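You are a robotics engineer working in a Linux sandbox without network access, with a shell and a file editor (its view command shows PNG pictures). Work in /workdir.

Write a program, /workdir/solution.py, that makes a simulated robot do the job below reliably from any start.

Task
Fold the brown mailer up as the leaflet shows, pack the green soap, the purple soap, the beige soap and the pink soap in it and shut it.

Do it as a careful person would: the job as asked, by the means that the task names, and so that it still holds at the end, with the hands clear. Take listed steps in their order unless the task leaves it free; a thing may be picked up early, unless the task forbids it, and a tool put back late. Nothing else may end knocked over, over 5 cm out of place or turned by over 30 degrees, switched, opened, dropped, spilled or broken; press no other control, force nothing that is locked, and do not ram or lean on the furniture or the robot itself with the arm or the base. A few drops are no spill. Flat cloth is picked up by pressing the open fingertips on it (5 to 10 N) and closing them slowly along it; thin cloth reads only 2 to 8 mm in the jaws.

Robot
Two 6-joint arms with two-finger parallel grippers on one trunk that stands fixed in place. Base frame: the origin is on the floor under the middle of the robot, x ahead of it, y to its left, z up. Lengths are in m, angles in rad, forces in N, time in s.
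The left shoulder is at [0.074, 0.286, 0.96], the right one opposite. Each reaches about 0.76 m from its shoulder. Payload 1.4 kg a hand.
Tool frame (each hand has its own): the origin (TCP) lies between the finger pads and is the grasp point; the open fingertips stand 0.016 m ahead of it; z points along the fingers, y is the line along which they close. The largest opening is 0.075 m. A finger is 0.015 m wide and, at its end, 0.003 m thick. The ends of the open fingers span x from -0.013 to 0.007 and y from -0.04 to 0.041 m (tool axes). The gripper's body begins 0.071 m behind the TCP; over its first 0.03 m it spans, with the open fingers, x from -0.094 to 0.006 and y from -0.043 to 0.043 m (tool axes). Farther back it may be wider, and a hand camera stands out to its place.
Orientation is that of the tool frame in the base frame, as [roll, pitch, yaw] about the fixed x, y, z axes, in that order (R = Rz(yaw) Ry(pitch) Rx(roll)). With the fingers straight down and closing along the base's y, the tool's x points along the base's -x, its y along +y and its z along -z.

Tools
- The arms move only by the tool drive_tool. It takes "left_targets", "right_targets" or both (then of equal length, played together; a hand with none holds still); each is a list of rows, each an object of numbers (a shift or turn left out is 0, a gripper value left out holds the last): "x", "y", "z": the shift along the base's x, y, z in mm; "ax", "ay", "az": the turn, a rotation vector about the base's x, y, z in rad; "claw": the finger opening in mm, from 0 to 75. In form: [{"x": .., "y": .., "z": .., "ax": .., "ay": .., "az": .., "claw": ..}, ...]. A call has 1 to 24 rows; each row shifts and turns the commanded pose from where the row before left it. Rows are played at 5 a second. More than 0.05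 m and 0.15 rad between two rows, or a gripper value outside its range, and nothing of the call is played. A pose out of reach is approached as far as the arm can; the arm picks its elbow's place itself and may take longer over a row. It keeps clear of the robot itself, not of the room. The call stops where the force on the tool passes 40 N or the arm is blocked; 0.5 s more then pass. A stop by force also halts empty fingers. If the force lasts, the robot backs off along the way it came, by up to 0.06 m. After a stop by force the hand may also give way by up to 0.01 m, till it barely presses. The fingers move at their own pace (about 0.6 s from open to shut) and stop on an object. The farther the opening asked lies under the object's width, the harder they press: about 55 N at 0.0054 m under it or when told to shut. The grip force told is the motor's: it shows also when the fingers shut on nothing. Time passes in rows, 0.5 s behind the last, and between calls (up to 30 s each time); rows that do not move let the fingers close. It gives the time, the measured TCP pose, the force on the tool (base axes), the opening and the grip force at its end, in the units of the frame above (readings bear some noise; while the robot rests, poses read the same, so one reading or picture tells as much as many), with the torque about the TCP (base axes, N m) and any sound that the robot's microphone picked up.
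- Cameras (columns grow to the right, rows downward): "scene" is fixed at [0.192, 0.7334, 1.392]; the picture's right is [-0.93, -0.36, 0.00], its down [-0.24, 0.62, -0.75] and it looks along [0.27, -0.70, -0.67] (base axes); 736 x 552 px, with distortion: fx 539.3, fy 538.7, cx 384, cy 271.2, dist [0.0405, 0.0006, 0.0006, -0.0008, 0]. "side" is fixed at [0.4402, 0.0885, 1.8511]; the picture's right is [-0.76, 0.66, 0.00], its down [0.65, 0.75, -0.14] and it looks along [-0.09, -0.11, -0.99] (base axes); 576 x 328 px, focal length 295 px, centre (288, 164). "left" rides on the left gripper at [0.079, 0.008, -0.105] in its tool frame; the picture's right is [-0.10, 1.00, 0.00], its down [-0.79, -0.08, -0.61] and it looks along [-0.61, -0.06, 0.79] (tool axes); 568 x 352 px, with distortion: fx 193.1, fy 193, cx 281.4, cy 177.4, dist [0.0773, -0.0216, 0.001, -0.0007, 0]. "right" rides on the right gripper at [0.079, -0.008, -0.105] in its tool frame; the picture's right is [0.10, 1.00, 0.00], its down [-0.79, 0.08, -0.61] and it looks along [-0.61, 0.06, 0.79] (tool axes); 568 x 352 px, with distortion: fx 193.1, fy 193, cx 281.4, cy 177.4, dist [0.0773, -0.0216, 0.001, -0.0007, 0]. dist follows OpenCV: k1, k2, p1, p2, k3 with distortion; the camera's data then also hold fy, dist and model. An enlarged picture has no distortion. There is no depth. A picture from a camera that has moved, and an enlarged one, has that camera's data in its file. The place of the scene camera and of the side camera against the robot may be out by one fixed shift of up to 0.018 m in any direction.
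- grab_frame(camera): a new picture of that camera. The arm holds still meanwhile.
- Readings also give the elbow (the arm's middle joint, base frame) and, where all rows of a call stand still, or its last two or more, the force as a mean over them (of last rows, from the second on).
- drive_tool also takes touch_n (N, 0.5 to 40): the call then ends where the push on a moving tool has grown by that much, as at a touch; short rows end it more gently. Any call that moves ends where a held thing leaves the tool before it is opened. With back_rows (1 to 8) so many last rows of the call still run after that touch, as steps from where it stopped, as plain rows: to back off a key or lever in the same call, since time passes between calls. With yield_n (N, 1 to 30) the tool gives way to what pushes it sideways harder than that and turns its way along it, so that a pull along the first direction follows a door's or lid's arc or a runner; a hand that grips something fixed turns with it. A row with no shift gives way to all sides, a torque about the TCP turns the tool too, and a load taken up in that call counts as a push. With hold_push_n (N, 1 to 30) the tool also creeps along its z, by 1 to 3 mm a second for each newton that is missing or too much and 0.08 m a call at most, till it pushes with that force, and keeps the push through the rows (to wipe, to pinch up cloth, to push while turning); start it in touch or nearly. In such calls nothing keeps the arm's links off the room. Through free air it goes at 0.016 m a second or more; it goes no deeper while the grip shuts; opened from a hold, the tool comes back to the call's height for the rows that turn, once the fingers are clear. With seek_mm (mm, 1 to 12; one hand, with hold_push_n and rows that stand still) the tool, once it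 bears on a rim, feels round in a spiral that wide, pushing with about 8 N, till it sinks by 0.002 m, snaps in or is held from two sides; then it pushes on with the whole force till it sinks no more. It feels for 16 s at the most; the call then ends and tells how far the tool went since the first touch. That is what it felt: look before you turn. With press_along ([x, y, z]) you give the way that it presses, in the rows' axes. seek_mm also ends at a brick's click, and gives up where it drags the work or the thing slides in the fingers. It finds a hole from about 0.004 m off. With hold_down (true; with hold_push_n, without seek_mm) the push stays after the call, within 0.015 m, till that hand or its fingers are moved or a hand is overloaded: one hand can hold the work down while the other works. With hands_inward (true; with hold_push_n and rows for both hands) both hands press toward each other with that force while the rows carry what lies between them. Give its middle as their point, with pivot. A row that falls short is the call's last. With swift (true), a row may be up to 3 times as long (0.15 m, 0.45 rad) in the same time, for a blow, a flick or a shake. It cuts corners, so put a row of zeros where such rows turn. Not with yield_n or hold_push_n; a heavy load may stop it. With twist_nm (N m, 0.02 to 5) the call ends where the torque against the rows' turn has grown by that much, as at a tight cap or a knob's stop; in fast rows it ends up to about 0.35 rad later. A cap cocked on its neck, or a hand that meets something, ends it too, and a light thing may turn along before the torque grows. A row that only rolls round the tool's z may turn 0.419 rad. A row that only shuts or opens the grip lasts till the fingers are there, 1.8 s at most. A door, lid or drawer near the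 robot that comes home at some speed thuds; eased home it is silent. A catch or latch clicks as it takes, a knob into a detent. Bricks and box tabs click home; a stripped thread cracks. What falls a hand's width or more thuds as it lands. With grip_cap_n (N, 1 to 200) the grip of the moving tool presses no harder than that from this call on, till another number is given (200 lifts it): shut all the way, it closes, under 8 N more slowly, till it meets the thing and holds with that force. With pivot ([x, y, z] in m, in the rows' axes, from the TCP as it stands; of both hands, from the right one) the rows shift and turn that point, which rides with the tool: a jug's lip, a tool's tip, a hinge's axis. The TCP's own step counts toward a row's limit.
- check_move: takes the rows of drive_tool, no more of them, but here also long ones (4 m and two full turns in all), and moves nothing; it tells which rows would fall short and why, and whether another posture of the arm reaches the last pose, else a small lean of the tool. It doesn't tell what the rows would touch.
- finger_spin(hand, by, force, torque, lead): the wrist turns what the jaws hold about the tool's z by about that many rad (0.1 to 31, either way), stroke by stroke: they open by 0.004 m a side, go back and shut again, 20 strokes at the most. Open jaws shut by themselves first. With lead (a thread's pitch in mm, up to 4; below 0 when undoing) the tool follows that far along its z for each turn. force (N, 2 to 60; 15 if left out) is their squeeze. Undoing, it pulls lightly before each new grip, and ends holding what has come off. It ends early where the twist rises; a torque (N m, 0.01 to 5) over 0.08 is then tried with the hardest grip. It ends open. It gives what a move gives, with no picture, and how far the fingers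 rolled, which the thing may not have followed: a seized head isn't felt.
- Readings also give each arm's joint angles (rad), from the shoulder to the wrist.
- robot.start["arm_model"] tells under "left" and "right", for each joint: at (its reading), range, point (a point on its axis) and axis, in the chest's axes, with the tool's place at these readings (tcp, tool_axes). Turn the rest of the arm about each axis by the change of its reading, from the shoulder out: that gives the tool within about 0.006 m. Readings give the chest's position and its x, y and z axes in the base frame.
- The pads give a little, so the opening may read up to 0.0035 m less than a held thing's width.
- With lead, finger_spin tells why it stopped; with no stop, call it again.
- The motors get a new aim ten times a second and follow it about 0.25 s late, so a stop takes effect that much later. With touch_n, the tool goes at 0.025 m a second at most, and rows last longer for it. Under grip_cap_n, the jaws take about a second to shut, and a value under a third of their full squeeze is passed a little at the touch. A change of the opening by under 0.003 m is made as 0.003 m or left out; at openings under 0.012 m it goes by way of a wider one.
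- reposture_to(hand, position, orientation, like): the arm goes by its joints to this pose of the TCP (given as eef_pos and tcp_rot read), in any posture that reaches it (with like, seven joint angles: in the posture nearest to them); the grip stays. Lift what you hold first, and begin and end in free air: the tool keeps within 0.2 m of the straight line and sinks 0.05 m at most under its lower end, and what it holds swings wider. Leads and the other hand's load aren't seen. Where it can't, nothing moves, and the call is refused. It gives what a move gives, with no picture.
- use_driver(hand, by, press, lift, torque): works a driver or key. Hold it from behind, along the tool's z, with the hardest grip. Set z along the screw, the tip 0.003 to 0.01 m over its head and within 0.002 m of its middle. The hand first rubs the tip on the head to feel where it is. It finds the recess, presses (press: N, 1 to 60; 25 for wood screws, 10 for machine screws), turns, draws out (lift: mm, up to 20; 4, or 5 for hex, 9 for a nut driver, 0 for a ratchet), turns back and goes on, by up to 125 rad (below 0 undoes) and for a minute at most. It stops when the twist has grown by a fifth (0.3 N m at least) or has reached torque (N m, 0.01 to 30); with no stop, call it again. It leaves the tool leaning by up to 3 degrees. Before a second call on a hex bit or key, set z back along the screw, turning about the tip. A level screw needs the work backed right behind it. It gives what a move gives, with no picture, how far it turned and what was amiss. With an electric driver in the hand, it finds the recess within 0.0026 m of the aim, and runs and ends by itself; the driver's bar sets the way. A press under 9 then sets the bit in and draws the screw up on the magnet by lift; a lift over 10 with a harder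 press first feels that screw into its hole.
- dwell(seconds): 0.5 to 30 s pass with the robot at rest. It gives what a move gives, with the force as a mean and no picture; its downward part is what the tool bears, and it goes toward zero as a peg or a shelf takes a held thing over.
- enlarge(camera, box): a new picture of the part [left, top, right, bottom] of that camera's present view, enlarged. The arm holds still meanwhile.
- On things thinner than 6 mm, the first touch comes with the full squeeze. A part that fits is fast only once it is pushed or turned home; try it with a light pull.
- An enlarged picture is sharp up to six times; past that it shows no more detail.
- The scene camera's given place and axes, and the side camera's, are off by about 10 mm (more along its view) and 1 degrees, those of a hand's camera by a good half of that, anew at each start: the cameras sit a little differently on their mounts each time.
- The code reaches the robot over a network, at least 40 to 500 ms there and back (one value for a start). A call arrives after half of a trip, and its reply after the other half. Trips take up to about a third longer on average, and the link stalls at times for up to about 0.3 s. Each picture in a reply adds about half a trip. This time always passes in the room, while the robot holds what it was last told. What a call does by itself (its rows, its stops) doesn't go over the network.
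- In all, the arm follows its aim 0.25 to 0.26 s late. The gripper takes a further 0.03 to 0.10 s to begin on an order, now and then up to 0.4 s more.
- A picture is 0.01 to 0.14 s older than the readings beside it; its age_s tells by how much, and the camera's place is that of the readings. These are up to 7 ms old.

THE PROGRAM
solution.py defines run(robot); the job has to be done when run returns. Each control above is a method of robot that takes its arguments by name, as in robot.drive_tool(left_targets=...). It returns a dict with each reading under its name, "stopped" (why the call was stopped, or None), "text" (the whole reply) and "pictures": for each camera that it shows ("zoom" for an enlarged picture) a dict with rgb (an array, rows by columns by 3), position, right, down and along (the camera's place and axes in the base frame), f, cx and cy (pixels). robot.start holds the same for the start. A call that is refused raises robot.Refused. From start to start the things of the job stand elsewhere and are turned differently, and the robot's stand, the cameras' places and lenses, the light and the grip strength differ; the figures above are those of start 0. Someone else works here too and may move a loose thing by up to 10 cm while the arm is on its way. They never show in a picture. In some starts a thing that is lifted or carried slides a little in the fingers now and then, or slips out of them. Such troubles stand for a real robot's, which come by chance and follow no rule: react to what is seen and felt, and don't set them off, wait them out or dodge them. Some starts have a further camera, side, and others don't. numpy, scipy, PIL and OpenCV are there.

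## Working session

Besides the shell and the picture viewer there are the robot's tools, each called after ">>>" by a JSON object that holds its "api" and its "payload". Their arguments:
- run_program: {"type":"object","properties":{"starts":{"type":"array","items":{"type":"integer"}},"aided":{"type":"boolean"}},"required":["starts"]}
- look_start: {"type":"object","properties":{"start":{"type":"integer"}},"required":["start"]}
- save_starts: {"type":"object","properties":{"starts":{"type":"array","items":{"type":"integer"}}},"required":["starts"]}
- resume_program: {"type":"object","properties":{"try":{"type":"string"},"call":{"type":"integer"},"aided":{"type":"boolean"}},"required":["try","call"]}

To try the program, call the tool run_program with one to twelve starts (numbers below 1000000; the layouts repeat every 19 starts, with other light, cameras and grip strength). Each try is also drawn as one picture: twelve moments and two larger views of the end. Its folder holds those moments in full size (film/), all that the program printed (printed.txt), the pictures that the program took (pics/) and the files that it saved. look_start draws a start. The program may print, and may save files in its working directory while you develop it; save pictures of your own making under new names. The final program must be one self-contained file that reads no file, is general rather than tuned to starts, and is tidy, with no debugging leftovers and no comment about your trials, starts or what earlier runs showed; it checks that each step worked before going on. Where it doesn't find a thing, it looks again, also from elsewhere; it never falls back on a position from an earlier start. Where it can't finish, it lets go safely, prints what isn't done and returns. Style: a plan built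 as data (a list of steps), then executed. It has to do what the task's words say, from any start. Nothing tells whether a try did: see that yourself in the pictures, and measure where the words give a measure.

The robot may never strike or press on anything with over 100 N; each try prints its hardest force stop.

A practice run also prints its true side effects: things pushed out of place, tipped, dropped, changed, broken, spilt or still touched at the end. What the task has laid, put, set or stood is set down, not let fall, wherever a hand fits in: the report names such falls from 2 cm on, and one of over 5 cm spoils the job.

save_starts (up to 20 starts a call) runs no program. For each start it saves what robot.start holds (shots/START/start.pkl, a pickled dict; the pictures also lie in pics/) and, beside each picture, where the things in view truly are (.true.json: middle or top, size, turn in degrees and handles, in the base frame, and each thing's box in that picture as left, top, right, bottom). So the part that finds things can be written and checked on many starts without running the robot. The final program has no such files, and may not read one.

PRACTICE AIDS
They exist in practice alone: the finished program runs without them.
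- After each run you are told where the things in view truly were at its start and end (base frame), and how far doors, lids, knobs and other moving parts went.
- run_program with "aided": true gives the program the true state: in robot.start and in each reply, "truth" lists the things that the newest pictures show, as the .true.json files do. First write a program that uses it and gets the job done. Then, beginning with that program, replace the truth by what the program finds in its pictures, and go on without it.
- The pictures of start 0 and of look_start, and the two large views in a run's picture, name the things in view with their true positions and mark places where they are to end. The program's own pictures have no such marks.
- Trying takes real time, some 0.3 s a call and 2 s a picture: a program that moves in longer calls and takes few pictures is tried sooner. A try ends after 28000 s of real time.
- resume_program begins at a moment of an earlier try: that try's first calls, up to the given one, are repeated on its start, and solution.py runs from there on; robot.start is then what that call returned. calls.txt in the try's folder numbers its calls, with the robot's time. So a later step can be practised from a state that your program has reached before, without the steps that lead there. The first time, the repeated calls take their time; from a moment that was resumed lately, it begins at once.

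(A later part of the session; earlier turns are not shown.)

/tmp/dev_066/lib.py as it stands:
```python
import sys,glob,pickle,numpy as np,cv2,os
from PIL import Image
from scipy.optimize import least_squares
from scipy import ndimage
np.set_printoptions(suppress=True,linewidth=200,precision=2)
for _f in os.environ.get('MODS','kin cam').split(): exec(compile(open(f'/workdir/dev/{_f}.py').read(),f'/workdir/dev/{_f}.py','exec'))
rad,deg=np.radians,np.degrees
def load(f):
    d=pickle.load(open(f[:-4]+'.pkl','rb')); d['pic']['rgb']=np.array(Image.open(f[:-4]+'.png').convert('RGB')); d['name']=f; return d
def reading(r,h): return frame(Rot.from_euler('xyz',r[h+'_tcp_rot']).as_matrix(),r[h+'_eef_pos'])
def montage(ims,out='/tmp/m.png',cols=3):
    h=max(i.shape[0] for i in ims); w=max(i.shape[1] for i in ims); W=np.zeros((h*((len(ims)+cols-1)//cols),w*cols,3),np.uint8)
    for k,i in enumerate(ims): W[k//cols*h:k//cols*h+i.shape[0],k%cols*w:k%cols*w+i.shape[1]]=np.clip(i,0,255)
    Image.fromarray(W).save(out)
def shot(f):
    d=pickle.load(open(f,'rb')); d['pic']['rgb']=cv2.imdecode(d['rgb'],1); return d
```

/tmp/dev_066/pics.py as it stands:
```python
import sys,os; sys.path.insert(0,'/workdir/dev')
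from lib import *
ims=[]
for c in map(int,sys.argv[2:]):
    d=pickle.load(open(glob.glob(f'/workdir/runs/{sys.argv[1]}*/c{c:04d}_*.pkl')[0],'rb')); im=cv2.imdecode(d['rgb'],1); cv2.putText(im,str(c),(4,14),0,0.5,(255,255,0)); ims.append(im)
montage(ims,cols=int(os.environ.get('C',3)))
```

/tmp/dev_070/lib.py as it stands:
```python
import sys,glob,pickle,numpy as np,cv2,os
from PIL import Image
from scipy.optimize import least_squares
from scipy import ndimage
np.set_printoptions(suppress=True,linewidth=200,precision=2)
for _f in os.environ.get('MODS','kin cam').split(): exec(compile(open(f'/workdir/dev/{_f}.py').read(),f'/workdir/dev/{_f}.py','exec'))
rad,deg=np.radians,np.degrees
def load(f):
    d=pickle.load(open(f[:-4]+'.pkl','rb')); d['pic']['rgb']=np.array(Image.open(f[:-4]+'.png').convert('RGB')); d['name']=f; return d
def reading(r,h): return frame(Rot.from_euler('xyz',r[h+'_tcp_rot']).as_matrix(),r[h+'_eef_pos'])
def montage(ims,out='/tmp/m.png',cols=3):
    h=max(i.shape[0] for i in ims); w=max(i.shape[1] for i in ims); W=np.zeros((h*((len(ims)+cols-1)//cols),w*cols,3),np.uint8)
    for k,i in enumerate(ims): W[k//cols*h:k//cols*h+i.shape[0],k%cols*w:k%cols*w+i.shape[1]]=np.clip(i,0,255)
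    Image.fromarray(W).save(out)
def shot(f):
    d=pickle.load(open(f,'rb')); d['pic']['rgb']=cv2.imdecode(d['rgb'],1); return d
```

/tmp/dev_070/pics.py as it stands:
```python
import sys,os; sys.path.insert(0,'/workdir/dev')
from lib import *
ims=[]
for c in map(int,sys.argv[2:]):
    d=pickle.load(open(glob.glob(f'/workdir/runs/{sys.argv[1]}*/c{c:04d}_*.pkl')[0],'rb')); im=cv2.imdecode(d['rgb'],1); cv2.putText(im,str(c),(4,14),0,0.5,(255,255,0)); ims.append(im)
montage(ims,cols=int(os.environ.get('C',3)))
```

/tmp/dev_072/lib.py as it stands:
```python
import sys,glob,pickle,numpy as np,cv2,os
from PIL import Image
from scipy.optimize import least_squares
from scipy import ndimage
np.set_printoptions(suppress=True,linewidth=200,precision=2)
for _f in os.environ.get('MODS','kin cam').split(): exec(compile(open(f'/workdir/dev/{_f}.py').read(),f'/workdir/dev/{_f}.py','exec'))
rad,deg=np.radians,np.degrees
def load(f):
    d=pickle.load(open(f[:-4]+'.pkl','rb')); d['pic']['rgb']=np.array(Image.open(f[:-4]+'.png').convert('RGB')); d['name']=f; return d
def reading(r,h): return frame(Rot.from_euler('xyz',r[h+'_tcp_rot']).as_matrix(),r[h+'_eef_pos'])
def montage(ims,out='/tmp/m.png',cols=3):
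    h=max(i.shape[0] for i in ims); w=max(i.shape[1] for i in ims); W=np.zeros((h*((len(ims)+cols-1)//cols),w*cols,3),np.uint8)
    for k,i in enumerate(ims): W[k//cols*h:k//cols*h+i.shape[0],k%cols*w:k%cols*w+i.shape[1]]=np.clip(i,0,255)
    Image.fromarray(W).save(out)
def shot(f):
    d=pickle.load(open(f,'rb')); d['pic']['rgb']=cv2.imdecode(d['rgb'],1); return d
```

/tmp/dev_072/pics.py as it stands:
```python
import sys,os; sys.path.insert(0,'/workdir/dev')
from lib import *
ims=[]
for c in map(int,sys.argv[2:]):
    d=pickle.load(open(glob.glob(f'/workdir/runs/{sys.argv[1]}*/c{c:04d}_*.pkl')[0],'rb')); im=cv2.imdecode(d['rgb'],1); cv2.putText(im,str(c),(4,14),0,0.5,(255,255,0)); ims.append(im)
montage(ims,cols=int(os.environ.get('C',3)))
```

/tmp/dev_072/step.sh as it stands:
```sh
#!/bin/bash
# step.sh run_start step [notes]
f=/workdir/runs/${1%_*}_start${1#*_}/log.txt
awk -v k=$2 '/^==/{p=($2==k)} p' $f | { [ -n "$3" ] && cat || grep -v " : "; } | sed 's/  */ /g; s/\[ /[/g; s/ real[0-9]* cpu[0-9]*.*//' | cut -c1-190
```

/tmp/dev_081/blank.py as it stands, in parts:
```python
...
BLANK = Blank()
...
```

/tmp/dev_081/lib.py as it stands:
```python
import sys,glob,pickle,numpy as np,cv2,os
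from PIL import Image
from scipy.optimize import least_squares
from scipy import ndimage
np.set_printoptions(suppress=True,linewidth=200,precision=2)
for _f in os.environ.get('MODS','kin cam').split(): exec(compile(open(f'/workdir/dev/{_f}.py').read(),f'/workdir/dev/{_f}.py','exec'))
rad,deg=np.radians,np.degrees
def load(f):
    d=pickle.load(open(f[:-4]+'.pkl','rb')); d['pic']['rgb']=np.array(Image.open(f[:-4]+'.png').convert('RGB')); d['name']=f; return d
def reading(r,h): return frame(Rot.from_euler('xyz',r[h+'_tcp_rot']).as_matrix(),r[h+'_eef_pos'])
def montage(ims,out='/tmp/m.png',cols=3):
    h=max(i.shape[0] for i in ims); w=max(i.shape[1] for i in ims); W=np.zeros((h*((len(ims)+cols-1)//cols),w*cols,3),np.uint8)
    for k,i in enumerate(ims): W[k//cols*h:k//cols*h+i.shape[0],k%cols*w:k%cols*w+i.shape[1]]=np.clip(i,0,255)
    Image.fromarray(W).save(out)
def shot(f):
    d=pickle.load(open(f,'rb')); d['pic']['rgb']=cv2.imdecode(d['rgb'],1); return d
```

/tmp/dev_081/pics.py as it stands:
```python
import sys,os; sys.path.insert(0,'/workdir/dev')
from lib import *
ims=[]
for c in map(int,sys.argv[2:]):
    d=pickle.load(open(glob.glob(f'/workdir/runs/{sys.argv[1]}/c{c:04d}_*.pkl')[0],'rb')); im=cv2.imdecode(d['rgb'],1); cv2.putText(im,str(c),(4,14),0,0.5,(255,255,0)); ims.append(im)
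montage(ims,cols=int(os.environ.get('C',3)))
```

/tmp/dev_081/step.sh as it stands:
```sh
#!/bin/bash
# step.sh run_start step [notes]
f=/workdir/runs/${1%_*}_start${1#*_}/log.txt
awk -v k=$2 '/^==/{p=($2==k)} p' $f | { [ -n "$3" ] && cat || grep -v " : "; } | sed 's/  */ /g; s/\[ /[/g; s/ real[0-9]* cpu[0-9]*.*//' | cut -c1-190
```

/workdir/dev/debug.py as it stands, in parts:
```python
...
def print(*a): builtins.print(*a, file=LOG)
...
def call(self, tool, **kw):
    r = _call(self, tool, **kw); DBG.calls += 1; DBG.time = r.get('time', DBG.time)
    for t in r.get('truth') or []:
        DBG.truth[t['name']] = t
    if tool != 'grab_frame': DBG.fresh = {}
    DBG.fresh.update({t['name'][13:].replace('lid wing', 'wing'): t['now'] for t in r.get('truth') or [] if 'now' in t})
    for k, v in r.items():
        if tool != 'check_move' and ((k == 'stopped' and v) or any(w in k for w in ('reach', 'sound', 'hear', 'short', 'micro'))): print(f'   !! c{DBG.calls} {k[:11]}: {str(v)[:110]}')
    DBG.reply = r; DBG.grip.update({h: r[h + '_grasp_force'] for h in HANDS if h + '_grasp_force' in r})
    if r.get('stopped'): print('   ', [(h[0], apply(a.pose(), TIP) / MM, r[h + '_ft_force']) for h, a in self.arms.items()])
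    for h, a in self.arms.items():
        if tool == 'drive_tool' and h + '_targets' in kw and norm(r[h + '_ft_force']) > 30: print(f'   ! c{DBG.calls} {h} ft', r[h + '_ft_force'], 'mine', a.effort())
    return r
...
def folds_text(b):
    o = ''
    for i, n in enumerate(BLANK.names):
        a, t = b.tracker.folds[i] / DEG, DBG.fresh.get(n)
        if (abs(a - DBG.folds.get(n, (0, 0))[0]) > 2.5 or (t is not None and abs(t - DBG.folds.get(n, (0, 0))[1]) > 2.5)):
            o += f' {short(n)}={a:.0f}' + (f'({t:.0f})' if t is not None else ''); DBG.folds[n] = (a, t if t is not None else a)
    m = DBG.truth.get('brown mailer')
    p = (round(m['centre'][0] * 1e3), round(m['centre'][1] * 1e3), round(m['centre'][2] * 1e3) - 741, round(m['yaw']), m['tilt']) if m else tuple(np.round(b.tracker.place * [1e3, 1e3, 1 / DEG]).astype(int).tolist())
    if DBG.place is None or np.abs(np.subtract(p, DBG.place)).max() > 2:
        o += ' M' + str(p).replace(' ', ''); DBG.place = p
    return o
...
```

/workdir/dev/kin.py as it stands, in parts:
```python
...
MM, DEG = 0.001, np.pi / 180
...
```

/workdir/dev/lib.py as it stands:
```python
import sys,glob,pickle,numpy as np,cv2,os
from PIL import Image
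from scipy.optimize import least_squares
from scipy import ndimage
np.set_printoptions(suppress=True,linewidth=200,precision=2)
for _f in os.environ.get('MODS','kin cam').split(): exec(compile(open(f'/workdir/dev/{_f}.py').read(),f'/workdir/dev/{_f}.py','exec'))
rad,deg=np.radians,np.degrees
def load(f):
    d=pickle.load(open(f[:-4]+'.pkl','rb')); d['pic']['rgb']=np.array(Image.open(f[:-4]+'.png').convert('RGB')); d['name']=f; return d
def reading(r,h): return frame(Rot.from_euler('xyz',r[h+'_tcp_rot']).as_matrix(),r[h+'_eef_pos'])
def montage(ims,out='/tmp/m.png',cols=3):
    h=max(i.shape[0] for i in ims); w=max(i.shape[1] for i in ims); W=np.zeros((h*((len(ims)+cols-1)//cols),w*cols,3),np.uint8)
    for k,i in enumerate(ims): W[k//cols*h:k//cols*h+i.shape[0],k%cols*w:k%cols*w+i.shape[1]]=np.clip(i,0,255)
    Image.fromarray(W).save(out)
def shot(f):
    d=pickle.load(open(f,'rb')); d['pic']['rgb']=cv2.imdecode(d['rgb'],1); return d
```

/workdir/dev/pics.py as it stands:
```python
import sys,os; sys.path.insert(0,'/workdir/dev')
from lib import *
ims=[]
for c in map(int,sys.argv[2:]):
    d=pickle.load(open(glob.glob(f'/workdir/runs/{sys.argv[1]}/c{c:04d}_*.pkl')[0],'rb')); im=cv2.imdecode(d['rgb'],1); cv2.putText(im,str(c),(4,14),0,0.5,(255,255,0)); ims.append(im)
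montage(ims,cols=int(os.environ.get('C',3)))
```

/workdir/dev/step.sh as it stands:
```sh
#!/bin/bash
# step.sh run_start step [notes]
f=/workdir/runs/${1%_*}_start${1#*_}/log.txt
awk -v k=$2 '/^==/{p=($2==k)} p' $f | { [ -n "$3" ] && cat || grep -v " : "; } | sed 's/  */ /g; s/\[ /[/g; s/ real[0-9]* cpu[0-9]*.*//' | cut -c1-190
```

```bash
cd /workdir; cat dev/track.py; for k in 5 6 7 8; do dev/step.sh 082_28 $k | grep -v "look"; done | cut -c1-150 | head -24
```

```text
# ---------------------------------------------------------------- finding the cameras, the hands and the mailer

def edge_search(image, uv, normals, reach, blur, hidden=None):
    """Along each normal, within reach pixels: where the image falls most steeply, and by how much."""
    most = np.ceil(np.max(reach)) + 1
    steps = np.arange(-most, most + 0.1, 0.5 if most < 10 else 1)
    grid = uv[:, None] + steps[:, None] * normals[:, None]
    fall = -np.gradient(sample(cv2.GaussianBlur(image, (0, 0), blur), grid), steps, axis=1) * (blur + 0.6)
    away = steps / np.reshape(reach, (-1, 1))
    fall *= np.where(np.abs(away) <= 1, 1 - 0.4 * away ** 2, 0)
    if hidden is not None:
        fall *= sample(hidden, grid) < 0.1
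    return peak(fall, steps)


def picture_normals(view, camera, points, tangents, outward):
    """The points' pixels, and there the unit normals of their edges, on the outward side."""
    uv = view.project(points, camera)
    along = view.project(points + tangents * MM, camera) - uv
    normals = unit(along[:, ::-1] * [1, -1])
    return uv, normals * np.sign((normals * (view.project(points + outward * MM, camera) - uv)).sum(1))[:, None]


def find_mount(nominal, shots):
    """The hand camera's pose in its tool frame, from the fingers' outlines in pictures at several openings."""
    z = np.r_[np.linspace(-36, 10, 24), 15]
    is_tip = np.tile(z > 14, 2)
    side, z = np.repeat([1, -1], len(z)), np.tile(z, 2)
    thickness = np.interp(z, PAD_Z, PAD_THICKNESS) * np.where(is_tip, 0.5, 1)
    mount, spread = nominal, np.array([0.005, 0.005, 0.01, 0.008, 0.008, 0.008])
    for reach in (22, 14, 8, 5, 4, 3, 3):
        seen = []
        for view, opening in shots:
            points = np.column_stack([6 + 0 * z, side * (opening / MM / 2 + thickness), z]) * MM
            slope = (np.interp(z + 1, PAD_Z, PAD_THICKNESS) - thickness) * side
            uv, normals = picture_normals(view, mount, points, np.column_stack([0 * z, slope, 1 + 0 * z]), side[:, None] * EY)
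            normals[is_tip] = unit(uv[is_tip] - view.project(points[is_tip] - [0, 0, 2 * MM], mount))
            darkness = -np.minimum(view.rgb.max(2), 2 * np.median(view.rgb[-25:, 200:360].max(2)) + 60)
            offset, strength = edge_search(darkness, uv, normals, np.where(is_tip, 2 * reach, reach), 0.7)
            good = (strength > 6) & (~is_tip | (reach < 10))
            seen.append((view, points[good], (uv + offset[:, None] * normals)[good], normals[good] * (1 + is_tip[good, None])))

        def misfit(d):
            off = [((view.project(p, nudge(nominal, d)) - uv) * n).sum(1) / (0.12 * reach) for view, p, uv, n in seen]
            return np.concatenate(off + [d / spread])
        begin = np.r_[(inv(nominal) @ mount)[:3, 3], rotvec((inv(nominal) @ mount)[:3, :3])]
        fit = least_squares(misfit, begin, loss="soft_l1" if reach > 6 else "cauchy", x_scale=0.003)
        mount = nudge(nominal, fit.x)
    return mount, np.sum(np.abs(fit.fun[:-6]) < 2.5) / len(z) / len(shots)


def tints(rgb):
    """For each pixel, how warm and how green its colour is, whatever its brightness."""
    sharp, soft = (np.log(cv2.GaussianBlur(rgb, (0, 0), blur) + 8) for blur in (0.7, 1.3))
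    return np.dstack([sharp[..., 0] - sharp[..., 2], soft @ np.float32([-0.5, 1, -0.5])])


class Sight:
    """A hand camera's picture, sorted into card, other things, and what the robot itself may hide."""

    def __init__(self, arm, view, other):
        self.arm, self.q, self.view, self.tints = arm, arm.q + arm.give(arm.q, arm.order), view, tints(view.rgb)
        self.brown = view.rgb[..., 0] - view.rgb[..., 2]
        self.hidden = np.ones_like(self.brown)
        self.hidden[3:-3, 3:-3] = 0
        own = np.vstack([shape(arm.opening).skin, apply(arm.load.held @ frame(rot(-EZ * arm.load.turn)), SOAP_SKIN) if arm.load else NOTHING])
        points = np.vstack([apply(arm.pose(), own[own[:, 2] > -0.095]), arm_cloud(other, other.pose()[None], other.opening)])
        local = apply(inv(self.camera()), points)
        for uv, depth in zip(view.pixels(local), local[:, 2]):
            if depth > 0.02:
                cv2.circle(self.hidden, (round(uv[0]), round(uv[1])), round(2 + 0.008 * view.focal[0] / depth), 1, -1)
        self.card_tint = self.warmest() if arm.card_tint is None else arm.card_tint
        warmer, greener = np.moveaxis(self.tints - np.float32(self.card_tint), -1, 0)
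        self.card = np.clip(1.5 + warmer / 0.28, 0, 1) * (np.abs(greener) < 0.11)

    def warmest(self):
        """The tint of the warm patches on the table, before it is known where the card lies."""
        tint, seen = from_above(self, self.tints)
        tint = tint[seen & (np.abs(MAP[..., :2] - (0.45, 0.15)) < (0.25, 0.4)).all(-1)]
        return np.median(tint[tint[:, 0] >= min(np.quantile(tint[:, 0], 0.2) + 0.33, tint[:, 0].max())], 0)

    def camera(self, errors=None):
        return self.arm.placed(self.q, errors) @ self.arm.mount

    def silhouette(self, frames, scale, camera=None):
        """The part of the picture, at this scale, that the mailer would fill."""
        local = inv(self.camera() if camera is None else camera) @ frames
        T = local[BLANK.rim_owner]
        points = turned(T[:, :3, :3], BLANK.rim) + T[:, :3, 3]
        mask = np.zeros((self.view.size[::-1] * scale).astype(int), np.uint8)
        for face in (-HALF_CARD, HALF_CARD) if scale > 1 else (0,):
            p = points + face * T[:, :3, 2]
            uv = np.round(((self.view.pixels(p) + 0.5) * scale - 0.5) * 16).astype(np.int32)
            for rim, ahead in zip(np.split(uv, BLANK.rim_ends), np.split(p[:, 2] > 0.015, BLANK.rim_ends)):
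                if ahead.sum() > 2:
                    cv2.fillPoly(mask, [rim[ahead]], 1, shift=4)
        return mask

    def gains(self, frames):
        """At half the scale, what it speaks for a model that it covers each pixel."""
        _, blobs = cv2.connectedComponents((self.card > 0.5).astype(np.uint8))
        own = np.isin(blobs, blobs[self.silhouette(frames, 1) > 0])
        gain = (self.card * (1 + 0.8 * own) - 1) * (1 - self.hidden)
        return 4 * cv2.resize(gain.astype(np.float32), None, fx=0.5, fy=0.5, interpolation=cv2.INTER_AREA)


class Tracker:
    """A Kalman filter over the errors of both arms, the mailer's place and its folds, fed with its silhouettes."""

    MAILER, PLACE, FOLDS = slice(2 * ERRORS, None), slice(2 * ERRORS, 2 * ERRORS + 3), slice(2 * ERRORS + 3, None)

    def __init__(self, arms):
        self.arms = arms
        self.state = np.r_[ERROR_MEAN, ERROR_MEAN, np.zeros(3 + len(BLANK.names))]
        self.cov = np.diag(np.r_[ERROR_SPREAD, ERROR_SPREAD, 0.03, 0.03, 0.1, np.zeros(len(BLANK.names))] ** 2)
        self.slots = {hand: np.arange(ERRORS) + i * ERRORS for i, hand in enumerate(HANDS)}
        self.last = {hand: arm.q for hand, arm in arms.items()}
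        self.locked = np.zeros(len(BLANK.names), bool)
        self.rivals = []        # other folds that the last job may have left
        self.adopt(self.state)

    def adopt(self, state):
        self.state, self.place, self.folds = state, state[self.PLACE], state[self.FOLDS]
        for hand, arm in self.arms.items():
            arm.errors = state[self.slots[hand][0]:self.slots[hand][-1] + 1]

    def box(self):
        return on_table(*self.place)

    def frames(self, folds=None):
        return BLANK.frames(self.box(), self.folds if folds is None else folds)

    def doubt(self, slid=0, creases=(), by=8 * DEG):
        """Allow for the mailer having slid and turned, and for these creases having changed."""
        spread = np.zeros(len(self.state))
        spread[self.PLACE] = slid, slid, 10 * slid
        spread[self.FOLDS][list(creases)] = by
        spread[self.FOLDS][self.locked] = 0
        self.cov = self.cov + np.diag(spread ** 2)

    def pin(self, creases, angles):
        """These creases are known to stand at these angles."""
        slots, self.folds[creases] = self.FOLDS.start + np.array(creases), angles
        self.cov[slots], self.cov[:, slots] = 0, 0

    def age(self, arm):
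        """What was left over of an arm's error fades as its posture changes."""
        kept = np.exp(-0.05 - norm(arm.q - self.last[arm.hand]) / 0.6)
        slots, self.last[arm.hand] = self.slots[arm.hand][LEFTOVER], arm.q
        self.state[slots] *= kept
        self.cov[slots] *= kept
        self.cov[:, slots] *= kept
        self.cov[slots, slots] += (1 - kept ** 2) * ERROR_SPREAD[LEFTOVER] ** 2

    def search(self, sights, swung):
        """The state in which the mailer, shifted and with its creases swung, best covers the card in the pictures.
        What is far from what was expected needs the more evidence, the surer that was."""
        expected, spread = self.state[self.MAILER].copy(), np.sqrt(np.abs(np.diag(self.cov)[self.MAILER]))
        spread = np.maximum(spread, np.r_[5 * MM, 5 * MM, np.full(len(spread) - 2, 2 * DEG)])
        seen = [(sight, sight.camera(), sight.gains(self.frames())) for sight in sights]
        wide, loose = ([], []) if swung is None else ([i for i in swung if not self.locked[i]], np.nonzero(~self.locked)[0])

        @functools.cache
        def worth(x):
            if x[3] and not LEAST_TILT < x[3] < x[3 + BACK] + LEAST_TILT:
                return -np.inf
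            frames = BLANK.frames(on_table(*x[:3]), np.array(x[3:]))
            covered = sum(gain[sight.silhouette(frames, 0.5, camera) > 0].sum() for sight, camera, gain in seen)
            return covered - 45 * np.log1p(((x - expected) / spread) ** 2).sum()

        def varied(x, i, values):
            return max((x[:i] + (value,) + x[i + 1:] for value in (x[i], *values)), key=worth)

        def polished(x, step, creases=()):
            for _ in range(4):
                begun = x
                for i in [0, 1, 2, *(3 + crease for crease in creases)]:
                    size = MM if i < 2 else 0.5 * DEG if i == 2 else DEG
                    x = varied(x, i, x[i] + step * size * np.array([-1, 1, -2, 2, -3, 3] if i < 3 else [-1, 1, -2, 2]))
                if x[:3] == begun[:3]:
                    break
            return x
        beam = sorted({polished(polished((*expected[:3], *folds), 16), 6) for folds in (expected[3:], *self.rivals)}, key=worth)
        for _ in wide[:4]:
            swings = {varied(x, 3 + i, np.arange(-36 * ("ear" in BLANK.names[i]), 170, 12) * DEG) for x in beam for i in wide} - set(beam)
            better = {polished(x, 5, wide) for x in sorted(swings, key=worth)[-4:]}
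            beam = sorted(better.union(beam), key=worth)[-3:]
        best = np.array(polished(polished(beam[-1], 3, loose), 1.5, loose))
        self.cov = self.cov + np.diag(np.r_[np.zeros(2 * ERRORS), np.minimum(np.abs(best - expected), 3 * spread)] ** 2)
        if not best[3]:
            self.pin([BASE], 0)
        return np.r_[self.state[:2 * ERRORS], best]

    def outline(self, sight):
        """The mailer's outline as the camera should see it: pixels, normals, and how each moves with the state."""
        arm, view, camera, frames = sight.arm, sight.view, sight.camera(), self.frames()
        own = np.tile(np.nonzero(~BLANK.at_root)[0], 2)
        owner = BLANK.owner[own]
        R = frames[owner, :3, :3]
        points, along = turned(R, BLANK.points[own]) + frames[owner, :3, 3], turned(R, np.cross(BLANK.normals[own], EZ))
        aside = np.cross(along, unit(camera[:3, 3] - points)) * np.repeat([1, -1], len(own) // 2)[:, None]
        broadside, aside = norm(aside), unit(aside)
        faces = R[:, :, 2] * np.sign((R[:, :, 2] * aside).sum(1))[:, None]
        points = points + HALF_CARD * np.where((BLANK.beyond[own] < 0)[:, None], faces, aside)
        uv, normals = picture_normals(view, camera, points, along, aside)
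        mask = sight.silhouette(frames, 2).astype(np.float32)
        keep = view.holds(uv) & (sample(sight.hidden, uv) < 0.1) & (broadside > 0.35)
        for beyond in (0.9, 2, 3.5):
            keep &= sample(mask, 2 * (uv + beyond * normals) + 0.5) < 0.5
        points, uv, normals, owner = points[keep], uv[keep], normals[keep], owner[keep]
        slope = np.column_stack([((view.project(points + 1e-5 * e, camera) - uv) * normals).sum(1) / 1e-5 for e in np.eye(3)])
        lines = np.hstack([slope, np.cross(points, slope)])
        H = np.zeros((len(points), len(self.state)))
        for slot, change in zip(self.slots[arm.hand], np.eye(ERRORS) * 1e-5):
            motion = sight.camera(arm.errors + change) @ inv(camera)
            H[:, slot] = -lines @ np.r_[motion[:3, 3], rotvec(motion[:3, :3])] / 1e-5
        H[:, self.PLACE] = np.column_stack([slope[:, :2], lines @ np.r_[np.cross(self.box()[:3, 3], EZ), EZ]])
        hinges, ways = BLANK.hinges(frames)
        H[:, self.FOLDS] = lines @ np.hstack([np.cross(hinges, ways), ways]).T * BLANK.carries.T[owner]
        return uv, normals, H

    def fit(self, sights, guess):
        """Suit the state to the outlines in the pictures; gives the share of them that is found where it should be."""
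        prior, prior_cov = self.state.copy(), self.cov
        self.adopt(guess)
        for most in (20, 12, 8, 5, 3, 3):
            rows = []
            for sight in sights:
                uv, normals, H = self.outline(sight)
                if len(uv):
                    reach = np.minimum(most, 3 + 3 * np.sqrt(np.abs(((H @ prior_cov) * H).sum(1))))
                    image = sight.brown if most < 5 else 20 * sight.card
                    offset, strength = edge_search(image, uv, normals, reach, 0.7 + most / 30, sight.hidden)
                    inner, outer = (sample(sight.card, uv + (offset + k)[:, None] * normals) for k in (-1.5, 3))
                    rows.append((H, offset, reach, (strength > 2.5) & (inner > 0.3) & (outer < 0.5)))
            if not rows:
                return 0.5
            H, offset, reach, found = map(np.concatenate, zip(*rows))
            wanted, change, noise = offset + H @ (self.state - prior), self.state - prior, 0.2 + reach / 8
            for slack in (3, 2, 1, 1):
                weights = found / (1 + ((wanted - H @ change) / noise / slack) ** 2) ** 2 / (3 * noise) ** 2
                cov = np.linalg.solve(np.eye(len(prior)) + prior_cov @ (H.T * weights) @ H, prior_cov)
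                change = cov @ (H.T * weights) @ wanted
            self.adopt(prior + change)
        self.cov = (cov + cov.T) / 2
        return (np.sum(found & (np.abs(wanted - H @ change) < 1.3)) + 5) / (len(found) + 10)

    def update(self, sights, swung=None, least=0.7):
        """Take in pictures, after these creases may have swung; tells whether the mailer was made out in them."""
        for sight in sights:
            self.age(sight.arm)
        state, cov = self.state.copy(), self.cov
        self.share = self.fit(sights, self.search(sights, swung))
        if self.share < least:
            self.adopt(state)
            self.cov = cov
            return False
        if self.folds[BASE] <= LEAST_TILT:
            self.pin([BASE], 0)
        for sight in sights:
            inside = cv2.erode(sight.silhouette(self.frames(), 1), np.ones((5, 5))) > sight.hidden
            if sight.arm.card_tint is None and inside.sum() > 500:
                sight.arm.card_tint = np.median(sight.tints[inside], 0)
        return True
== 5 s8 c260 t454
 c260 carry at[395 92 -98] l s3.1 z[2 -1 -10] x[10 0 2] 
 c270 . carried miss[0.6 0.5 -0.6] tip[-70.2 -59.6 28.3] w2.1 g58 F[-3 -1 0] M(398,133,0,-98,0)
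 c277 survey 0.99 d1.2
 c277 held_back_wall at[395 133 -98] l s-0.2 z[0 -1 -10] x[0 -10 1] | hold r s2.9 z[-4 -1 -9] x[9 0 -4]
 c299 . twisted tip[-87.3 43.9 37.5] w1.5 g57 F[0 7 -10] bw=62(61)
 c318 . twisted tip[-85.2 25.8 29.2] w1.5 g58 F[-2 -12 9] bw=92
 c331 survey 0.88 d12.8 fw=89 bw=44 M(406,143,0,-96,0)
== 6 s9 c331 t587
 c331 bend at[404 142 -96] r s3.5 z[-7 0 -7] x[7 0 -7] | hold l s2.9 z[1 0 -10] x[-10 0 -1]
 c349 . set miss[0.8 0.6 1.1] tip[103.3 -89.1 37.2] w0.0 g44 F[4 0 6]
 c365 . bent holder[-0.7 2.5 -0. ] tip[58.4 -34.8 31.2] w0.0 g44 F[1 0 -1] rfe=84(146) M(404,146,0,-96,0)
 c380 survey 0.88 d4.2
== 7 s10 c380 t672
 c380 bend at[401 147 -96] l s4.2 z[4 2 -9] x[9 0 4] | hold r s2.9 z[-5 0 -9] x[9 0 -5]
 c394 . set miss[0.2 0.6 -0.8] tip[-119.6 -61.1 31.4] w0.0 g44 F[3 2 -3]
 c407 . bent holder[-1. -2.2 -0. ] tip[-60.7 -27.1 33.8] w0.0 g44 F[1 1 -3] lfe=84(-38)
 c421 survey 0.89 d3.1
== 8 s11 c421 t738
 c421 bend at[401 143 -96] r s3.4 z[-5 2 -8] x[-6 -7 2] | hold l s3.1 z[1 0 -10] x[10 0 1]
 c442 . set miss[-3.3 -0.6 -3.7] tip[180.3 -44.8 6.7] w0.0 g39 F[4 0 6] row=0(12) rwtT=0(6) riw=0(6)
 c452 . bent holder[20.7 5.1 -0. ] tip[89.2 -29.3 28.7] w0.0 g39 F[-2 4 2] fw=90(86) row=51(17) rwtT=0(25) riw=0(89) M(431,155,0,-89,0)
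 c465 survey 0.92 d44.2 fw=85 bw=41 row=22(8) rwtT=0(10) riw=0(48) M(436,155,0,-91,0)
== 8 s12 c465 t808
```

```bash
cd /workdir; dev/step.sh 082_29 8 | grep -v look;  dev/step.sh 082_29 9 | grep -v look | cut -c1-160; dev/step.sh 082_29 10 | cut -c1-160; dev/step.sh 082_29 11 | cut -c1-160 | head -40
```

```text
== 8 s11 c395 t673
 c395 bend at[419 129 -101] r s3.4 z[-5 2 -8] x[-6 -7 2] | hold l s3.1 z[1 3 -9] x[10 0 1]
 c415 . set miss[1.7 0.6 -0.3] tip[178.2 -40.7 9.8] w0.0 g43 F[-2 0 1] row=0(13) rwtT=0(8) riw=-0(7) M(417,135,0,-100,0)
 c425 . bent holder[-3.6 5. -0. ] tip[90.8 -48.7 40.2] w0.0 g43 F[-4 0 -4] row=51(88) rwtT=0(4) riw=-0(1)
 c438 survey 0.82 d0.0 row=51(48)
 c442 survey 0.87 d7.3
== 9 s12 c442 t746
 c442 bend at[416 136 -100] l s3.8 z[8 3 -5] x[4 -9 0] | hold r s3.1 z[-2 3 -9] x[10 0 -2]
 c462 . set miss[0.2 -6.8 3.1] tip[-160.8 -40.3 20.8] w0.0 g45 F[2 1 0] M(418,132,0,-100,0)
 c472 . bent holder[-4.3 -0.3 0. ] tip[-93.4 -45.4 40.3] w0.0 g45 F[0 2 -1] low=51(1)
 c486 survey 0.82 d0.6 M(420,136,0,-100,0)
 c489 survey 0.83 d1.8 bw=36 low=1(0)
== 9 s13 c489 t820
 c489 bend at[417 135 -100] l s3.7 z[6 6 -5] x[7 -7 0] | hold r s2.9 z[-4 3 -9] x[9 1 -4]
 c511 . set miss[-0.2 0.6 -1.6] tip[-172.1 -41.7 12.9] w0.0 g40 F[1 4 -1] low=0(11) lwtT=0(5) liw=-0(5) M(420,133,0,-100,0)
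 c521 . bent holder[-2.2 -2.3 -0. ] tip[-90.3 -47. 38.4] w0.0 g40 F[1 2 -1] low=51(36) lwtT=-0(-0) liw=-0(1) M(425,125,0,-104,0)
 c535 survey 0.82 d0.0 low=51(32)
 c538 survey 0.80 d0.0
 c541 survey 0.92 d12.8 rfe=91 low=34(32)
== 9 s14 c541 t901
 c541 bend at[422 126 -103] l s3.5 z[3 8 -5] x[9 -4 0] | hold r s2.7 z[-1 3 -10] x[10 0 0]
 c558 . set miss[-0.2 1.5 -0.6] tip[-167.4 -42.4 13.7] w0.0 g41 F[0 3 0]
 c567 . bent holder[-0.5 -0.2 -0. ] tip[-94.9 -43.4 40.2] w0.0 g41 F[2 1 -2] lfe=80(89) low=51(88)
 c581 survey 0.81 d0.4 lfe=80(79) low=51(48) M(429,131,0,-103,0)
 c584 survey 0.80 d0.0
 c587 survey 0.81 d5.1 fw=71
== 10 s15 c587 t972
 c587 carry at[426 130 -103] r s3.0 z[-1 3 -9] x[10 0 -1] 
 c590 look r 0.73 d2.4
 c598 . carried miss[-2.3 -1.6 0.6] tip[119.7 -56.2 28.2] w2.0 g58 F[-1 1 -6] M(407,88,0,-83,0)
 c606 survey 0.85 d3.5 rfe=95
 c606 ironing at[405 87 -83] r s0.4 z[-4 1 -9] x[-9 -2 4] | hold l s1.6 z[0 1 -10] x[0 -10 -1]
 c608 look l 0.93 d0.5
 c619 . twisted tip[-85. 27.6 30.8] w1.6 g58 F[1 3 -13] bw=90(89)
 c622 survey 0.86 d2.2
 c624 look r 0.95 d1.1
 c627 . iron [0.4 -0.1 0. ] tip[168.7 -10.7 64.5] w0.0 g42 F[-2 1 -3] rfe=95(93) row=53(48) rwtT=60(4) riw=13(1)
 c629 . iron [0.5 -0.2 0. ] tip[131.5 -9. 80.6] w0.0 g41 F[-2 1 0] row=53(63)
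 c631 . iron [0.6 -0.3 0. ] tip[107.6 -11.9 88.3] w0.0 g41 F[-3 1 0] row=53(78)
 c633 . iron [0.6 -0.3 0. ] tip[81.3 -9. 86.6] w0.0 g42 F[-3 1 -2] row=53(90) rwtT=60(10) riw=13(6)
 c635 . iron [0.7 -0.3 0. ] tip[63.8 -9.2 77.8] w0.0 g41 F[-4 1 -2] rwtT=60(31) riw=13(13)
 c637 . iron [0.7 -0.3 0. ] tip[53.2 -8.2 68.7] w0.0 g41 F[-5 1 -4] rbe=89(91) rfe=95(100) rwtT=60(56)
 c639 . iron [0.8 -0.5 0. ] tip[44. -8.5 58.2] w0.0 g42 F[-2 1 -5] rwtT=60(47) riw=13(47)
 c641 . press [-0.3 3. -12. ] tip[42.6 -9. 57.6] w0.0 g42 F[2 -1 -12]
 c643 . press [-0.2 2. -20. ] tip[44.2 -8.9 57.7] w0.0 g41 F[3 -1 -20]
 c645 . press [-0.2 1.5 -28. ] tip[46.2 -9.2 52.2] w0.0 g41 F[3 -1 -26] rfe=95(96)
 c647 . ironed tip[46.2 -9.2 51.5] w0.0 g42 F[4 -1 -26] rwtT=60(57) riw=13(40)
 c657 survey 0.87 d2.6 fw=75 bw=46 rbe=89(88) row=51(51) rwtT=52(31) riw=2(24) M(413,88,0,-85,0)
== 11 s16 c657 t1082
 c657 rolling at[410 87 -85] r s2.9 z[-5 6 -6] x[-4 -8 -5] | hold l s1.5 z[0 2 -10] x[0 -10 -2]
 c660 look l 0.91 d1.1
 c671 . twisted tip[-84.4 29.6 29.3] w1.6 g57 F[-1 -1 -10] bw=90(90) lbe=88(89) M(416,90,0,-86,0)
 c674 survey 0.82 d0.2
 c676 survey 0.82 d2.7 riw=6
 c678 look r 0.68 d0.2 rfe=96(93) riw=6(24)
 c682 . roll [0.8 0.1 -0. ] tip[152.2 8.2 47.2] w50.0 g0 F[-4 5 -4] riw=56(24)
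 c684 . roll [0.8 0.1 -0. ] tip[105.2 7.7 58.3] w50.0 g0 F[-4 4 -5] row=52(77)
 c686 . roll [0.9 0.3 -0. ] tip[73.8 8.2 61.4] w44.0 g1 F[-7 4 -6] row=52(90) rwtT=49(35)
 c688 . roll [1.1 0.7 -0. ] tip[71.1 11.1 50.7] w37.4 g1 F[-4 4 -9] rfe=96(97) rwtT=49(54) riw=56(41)
 c690 . roll [1.1 0.6 -0. ] tip[68.3 14.5 40.5] w37.4 g1 F[1 -1 -2] rfe=96(94) rwtT=49(44) riw=56(78)
 !! c691 stopped: stopped in row 3 (right hand): the held thing left the tool; the commanded pose is now the measured one
 [('l', array([437.3, 175.1, 774.1]), [-1.2, 1.3, 1.3]), ('r', array([432.6, 18.4, 778.8]), [-1.4, -1.1, 1.9])]
 c696 . roll [1.7 0.3 -0. ] tip[71.9 14.7 34.9] w29.4 g2 F[-2 3 -8] rwtT=49(37) riw=56(101)
 !! c697 stopped: stopped in row 3 (right hand): the held thing left the tool; the commanded pose is now the measured one
 [('l', array([438.3, 175.1, 774.2]), [0.7, 0.0, 0.7]), ('r', array([435.6, 17.2, 774.1]), [-0.6, -1.4, 3.2])]
 c702 . roll [2.2 -0.5 -0. ] tip[74.3 18.6 22.9] w24.4 g3 F[-3 6 -15] rfe=96(89) rwtT=49(41) riw=56(112)
 c705 . squeezed tip[84. 14.8 20.8] w7.0 g45 F[1 -3 4] rwtT=49(54) riw=56(125) lbe=88(92)
 c708 . eased tip[90.1 12.5 19.7] w16.0 g1 F[4 -4 4] M(414,87,0,-87,0)
 c710 . dragged tip[90.5 8.2 8. ] w16.2 g2 F[3 1 -7]
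 c714 survey 0.64 d0.0 fw=75(81) rfe=90 row=90 rwtT=84 riw=96
 c716 survey 0.70 d0.0
 c718 survey 0.28 d0.0
rolling the right wall in: the mailer can't be made out
 c726 survey 0.82 d0.0 bw=46 row=90(52) rwtT=84(31) riw=96(72) lbe=88(86)
 c729 survey 0.81 d4.6 fw=82 row=51 rwtT=50(31) low=47(46)
== 11 s17 c729 t1184
 c729 rolling at[412 85 -87] r s2.1 z[-5 6 -6] x[-4 -8 -4] | hold l s1.4 z[0 1 -10] x[0 -10 -1]
 c732 look l 0.92 d0.7
 c743 . twisted tip[-83.5 33.8 30. ] w1.6 g58 F[1 6 -17] bw=90(89) M(417,86,0,-88,0)
 c746 survey 0.37 d0.2
 c748 survey 0.71 d0.1
 c750 survey 0.38 d0.0
rolling the right wall in: the mailer can't be made out
 c758 survey 0.84 d5.2 bw=48 rfe=92 rwtT=47(31) riw=92(72) M(420,84,0,-87,0)
== 11 s18 c758 t1235
 c758 rolling at[418 83 -87] r s1.7 z[-5 7 -5] x[-5 -7 -5] | hold l s1.4 z[0 2 -10] x[0 -10 -2]
 c761 look l 0.90 d0.3
 c772 . twisted tip[-84. 35.5 30.1] w1.6 g58 F[0 1 -9] bw=90(88) lbe=87(90)
```

```bash
cd /workdir; for s in 19 21 24 27 31; do for k in 10 12; do echo S$s $k $(dev/step.sh 082_$s $k | grep "ironing" | sed 's/.*\] \([lr] s\)/\1/;' | cut -c1-1); dev/step.sh 082_$s $k | grep -B1 -A0 "press\|ironed\|!!" | grep -v "^--" | sed 's/.*tip/tip/; s/w0.0 g[0-9]* //; s/[rl][bf]e=[^ ]*//g; s/M(.*//; s/[rl]wtT=[-0-9]*/T/; s/[rl]iw=[-0-9]*/I/' | cut -c1-60 | tr '\n' '|' | sed 's/  */ /g'; echo; done; done
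```

```text
S19 10 r
tip[50.7 11.2 57.2] F[-4 2 -7] T(79) I(15)|tip[46.8 11.9 55.7] F[-2 0 -11] T(84) I(10)|tip[49.3 12. 55.2] F[1 -2 -16] T(90) I(7)| ! c571 right ft [-0.4, 1.8, 30.4] mine [-1.8 -2.4 -23.7]|tip[49.8 11.1 53.9] F[1 -2 -25]|tip[50.4 11.4 53.7] F[1 -2 -25] T(93)|
S19 12 l
tip[-48.5 7.4 57.2] F[2 1 -5] T(80) I(13)|tip[-50.9 7.3 55.1] F[1 0 -12] T(91) I(8)|tip[-48.3 5.1 55.2] F[-2 -1 -17]|tip[-50.1 5. 51.2] F[-2 -2 -25]|tip[-51. 5.2 51.2] F[-2 -2 -25]|
S21 10 r
tip[46.6 8.8 56.2] F[-1 1 -5] T(82) I(10)|tip[47.5 8.9 54.5] F[0 0 -11] T(90) I(6)|tip[53.2 6.5 52.6] F[1 -2 -17] row=53(86) T(96)| ! c641 right ft [-3.6, -2.3, 32.1] mine [0.3 1.1 -24.5]|tip[51.1 2.6 47.9] F[0 0 -24]|tip[51. 3. 47.8] F[0 0 -24]|
S21 12 l
tip[-47.5 22.3 56.8] F[3 1 -6] T(88) I(6)|tip[-49.1 22.9 56.6] F[0 -1 -12] |tip[-49.3 20.2 53.3] F[-1 -2 -18]| ! c742 left ft [-5.0, -2.1, 32.0] mine [-1.4 1.7 -24.8]|tip[-48.4 19.8 52.1] F[-1 -1 -25] T(91) I(3)|tip[-49.5 20.5 52.1] F[-1 -1 -25]|
S24 10 r
tip[48.3 -2.4 54.9] F[0 1 -4] T(86) I(11)|tip[41.9 -10.1 53.1] F[1 -1 -10] T(90) I(7)|tip[43. -6.5 52.2] F[3 -1 -15] T(93) I(4)|tip[44.5 -8.1 48.1] F[5 -2 -23]|tip[46.9 -7.8 48. ] F[4 -2 -23] row=53(87) T(98)|
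S24 12 l
tip[-48.2 25.3 58. ] F[4 2 -5] T(78) I(15)|tip[-49.1 26.3 55.8] F[1 -1 -12] T(90) I(8)|tip[-48.9 24.6 54.3] F[-2 -3 -17]|tip[-55.8 21. 49.9] F[-2 -3 -22] low=55(85) T(97) I(5)|tip[-55.2 18.7 49.6] F[-2 -3 -22]|
S27 10 r
tip[48. 24. 57.5] F[-5 3 -6] T(82) I(11)|tip[48.8 24.3 56.6] F[-3 0 -12] T(92) I(6)|tip[53.3 22.6 52.7] F[-1 -1 -18] row=53(86)| !! c639 stopped: stopped in row 2 (right hand): the arm was| [('l', array([406.9, 171.2, 776.8]), [0.0, 0.8, 0.4]), ('r'| !! c643 stopped: stopped in row 5 (right hand): the arm was| [('l', array([407.1, 171.1, 776.8]), [-0.4, -0.2, 0.6]), ('| !! c647 stopped: stopped in row 5 (right hand): the arm was|
S27 12 l
tip[-47.7 23.2 56.6] F[4 2 -6] T(81) I(12)|tip[-50.3 24.2 55.5] F[0 -1 -12] T(89) I(6)|tip[-49.3 21.8 53.6] F[-2 -4 -17]|tip[-54.3 21.7 50.9] F[-2 -3 -22] low=53(84) T(97)|tip[-54.9 22.1 50.5] F[-2 -3 -22]|
S31 10 r
tip[47.3 12.8 58.1] F[-2 1 -5] T(64) I(30)|tip[50.4 13. 54.6] F[0 -2 -11] row=54(88) T(93) I(16)|tip[52. 13.1 55.9] F[1 -4 -17]| ! c564 right ft [-6.4, -0.2, 30.2] mine [-2.6 -1.1 -25. ]|tip[54.1 13. 51.8] F[1 -3 -25]|tip[53.9 13.1 51.6] F[1 -3 -25]|
S31 12 l
tip[-46.7 9.9 56.3] F[4 1 -5] T(88) I(6)|tip[-47.1 10.8 55.9] F[-2 -2 -7] T(92)|tip[-50.8 9.4 53.7] F[-2 -3 -17] low=53(87) T(95) I(3)| !! c668 stopped: stopped in row 2 (left hand): the arm was | ! c672 left ft [-4.2, -1.0, 33.7] mine [-1.2 0.3 -25.3]|tip[-55.9 0.4 50.8] F[0 -1 -26] low=53(83) I(8)|tip[-56.2 0.7 50.8] F[1 -1 -26]|
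```

```bash
cd /workdir; ls runs/082_start29/c06[2-5]*.pkl | xargs -n1 basename | tr '\n' ' '; C=3 python3 dev/pics.py 082_start29 442 622 637 645 657 656
```

```text
c0622_right.pkl c0624_right.pkl c0627_right.pkl c0629_right.pkl c0631_right.pkl c0633_right.pkl c0635_right.pkl c0637_right.pkl c0639_right.pkl c0641_right.pkl c0643_right.pkl c0645_right.pkl c0647_right.pkl c0656_left.pkl c0657_right.pkl 
```

View /tmp/m.png

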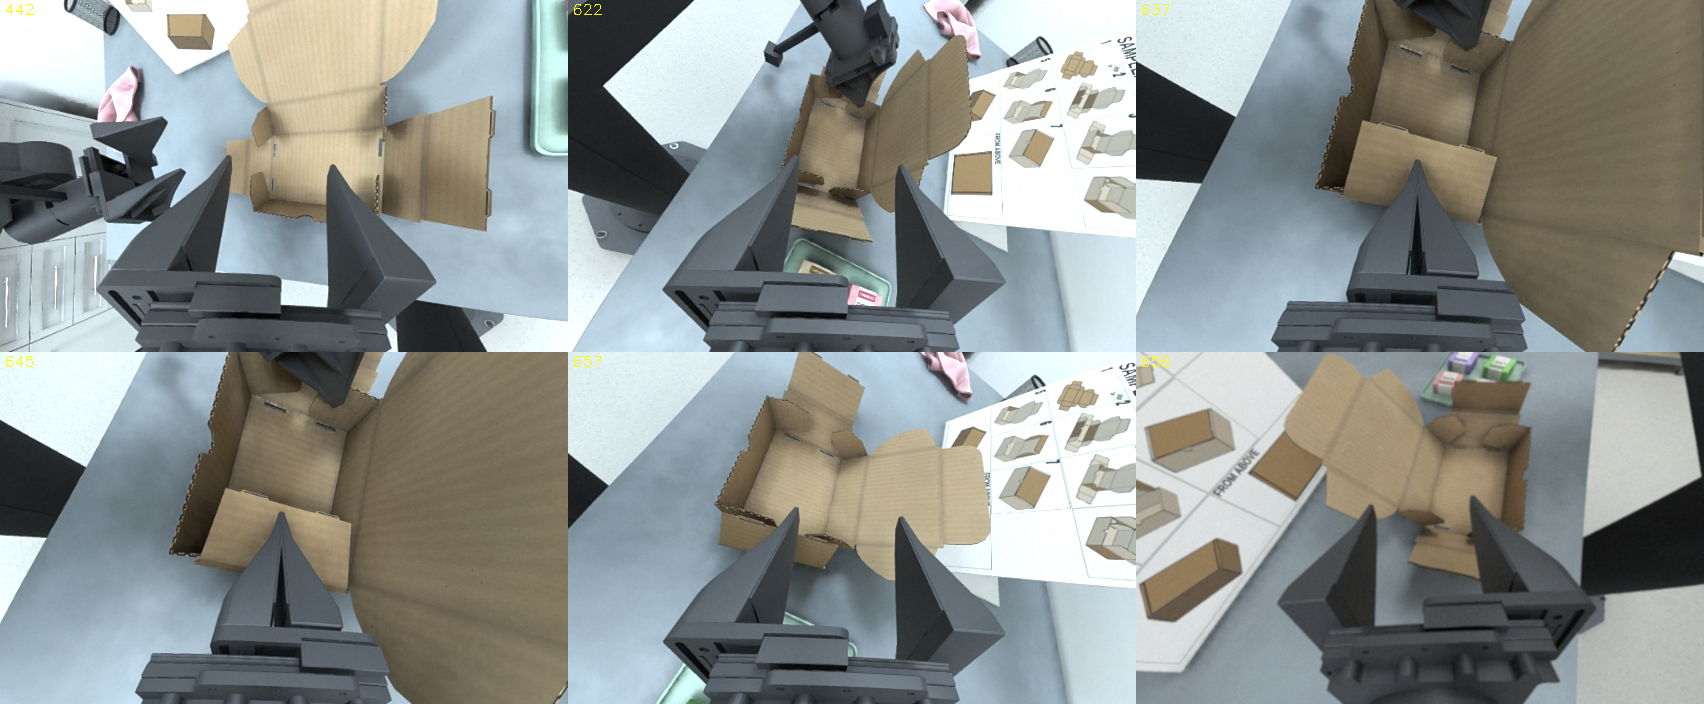

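```bash
cd /workdir; cat > dev/hist.py <<'E'
# hist.py run start crease [c0 c1]: true angle at pictures, with the estimate held just before
import sys; sys.path.insert(0,'/workdir/dev')
from lib import *
run,name=sys.argv[1],sys.argv[3]; c0,c1=map(int,sys.argv[4:6]) if len(sys.argv)>4 else (0,9999)
for s in sys.argv[2].split(','):
    o=f'S{s}:'; last=None
    for f in sorted(glob.glob(f'/workdir/runs/{run}_start{s}/c*.pkl')):
        c=int(f.split('/')[-1][1:5])
        if not c0<=c<=c1: continue
        d=pickle.load(open(f,'rb')); t=[x['now'] for x in d['truth'] or [] if x['name']=='brown mailer '+name.replace('wing','lid wing')]
        if not t: continue
        e=d['state']['tracker']['state'][37+BLANK.index[name]]/DEG
        if last is None or abs(t[0]-last[1])>1.5 or abs(e-last[0])>1.5: o+=f' c{c}:{e:.0f}({t[0]:.0f})'; last=e,t[0]
    print(o)
E
python3 dev/hist.py 082 19,20,21,22,24,27,28,29,31 "front wall" 70 640 | cut -c1-420
```

```text
Traceback (most recent call last):
  File "/workdir/dev/hist.py", line 12, in <module>
    e=d['state']['tracker']['state'][37+BLANK.index[name]]/DEG
                                        ^^^^^
NameError: name 'BLANK' is not defined
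```

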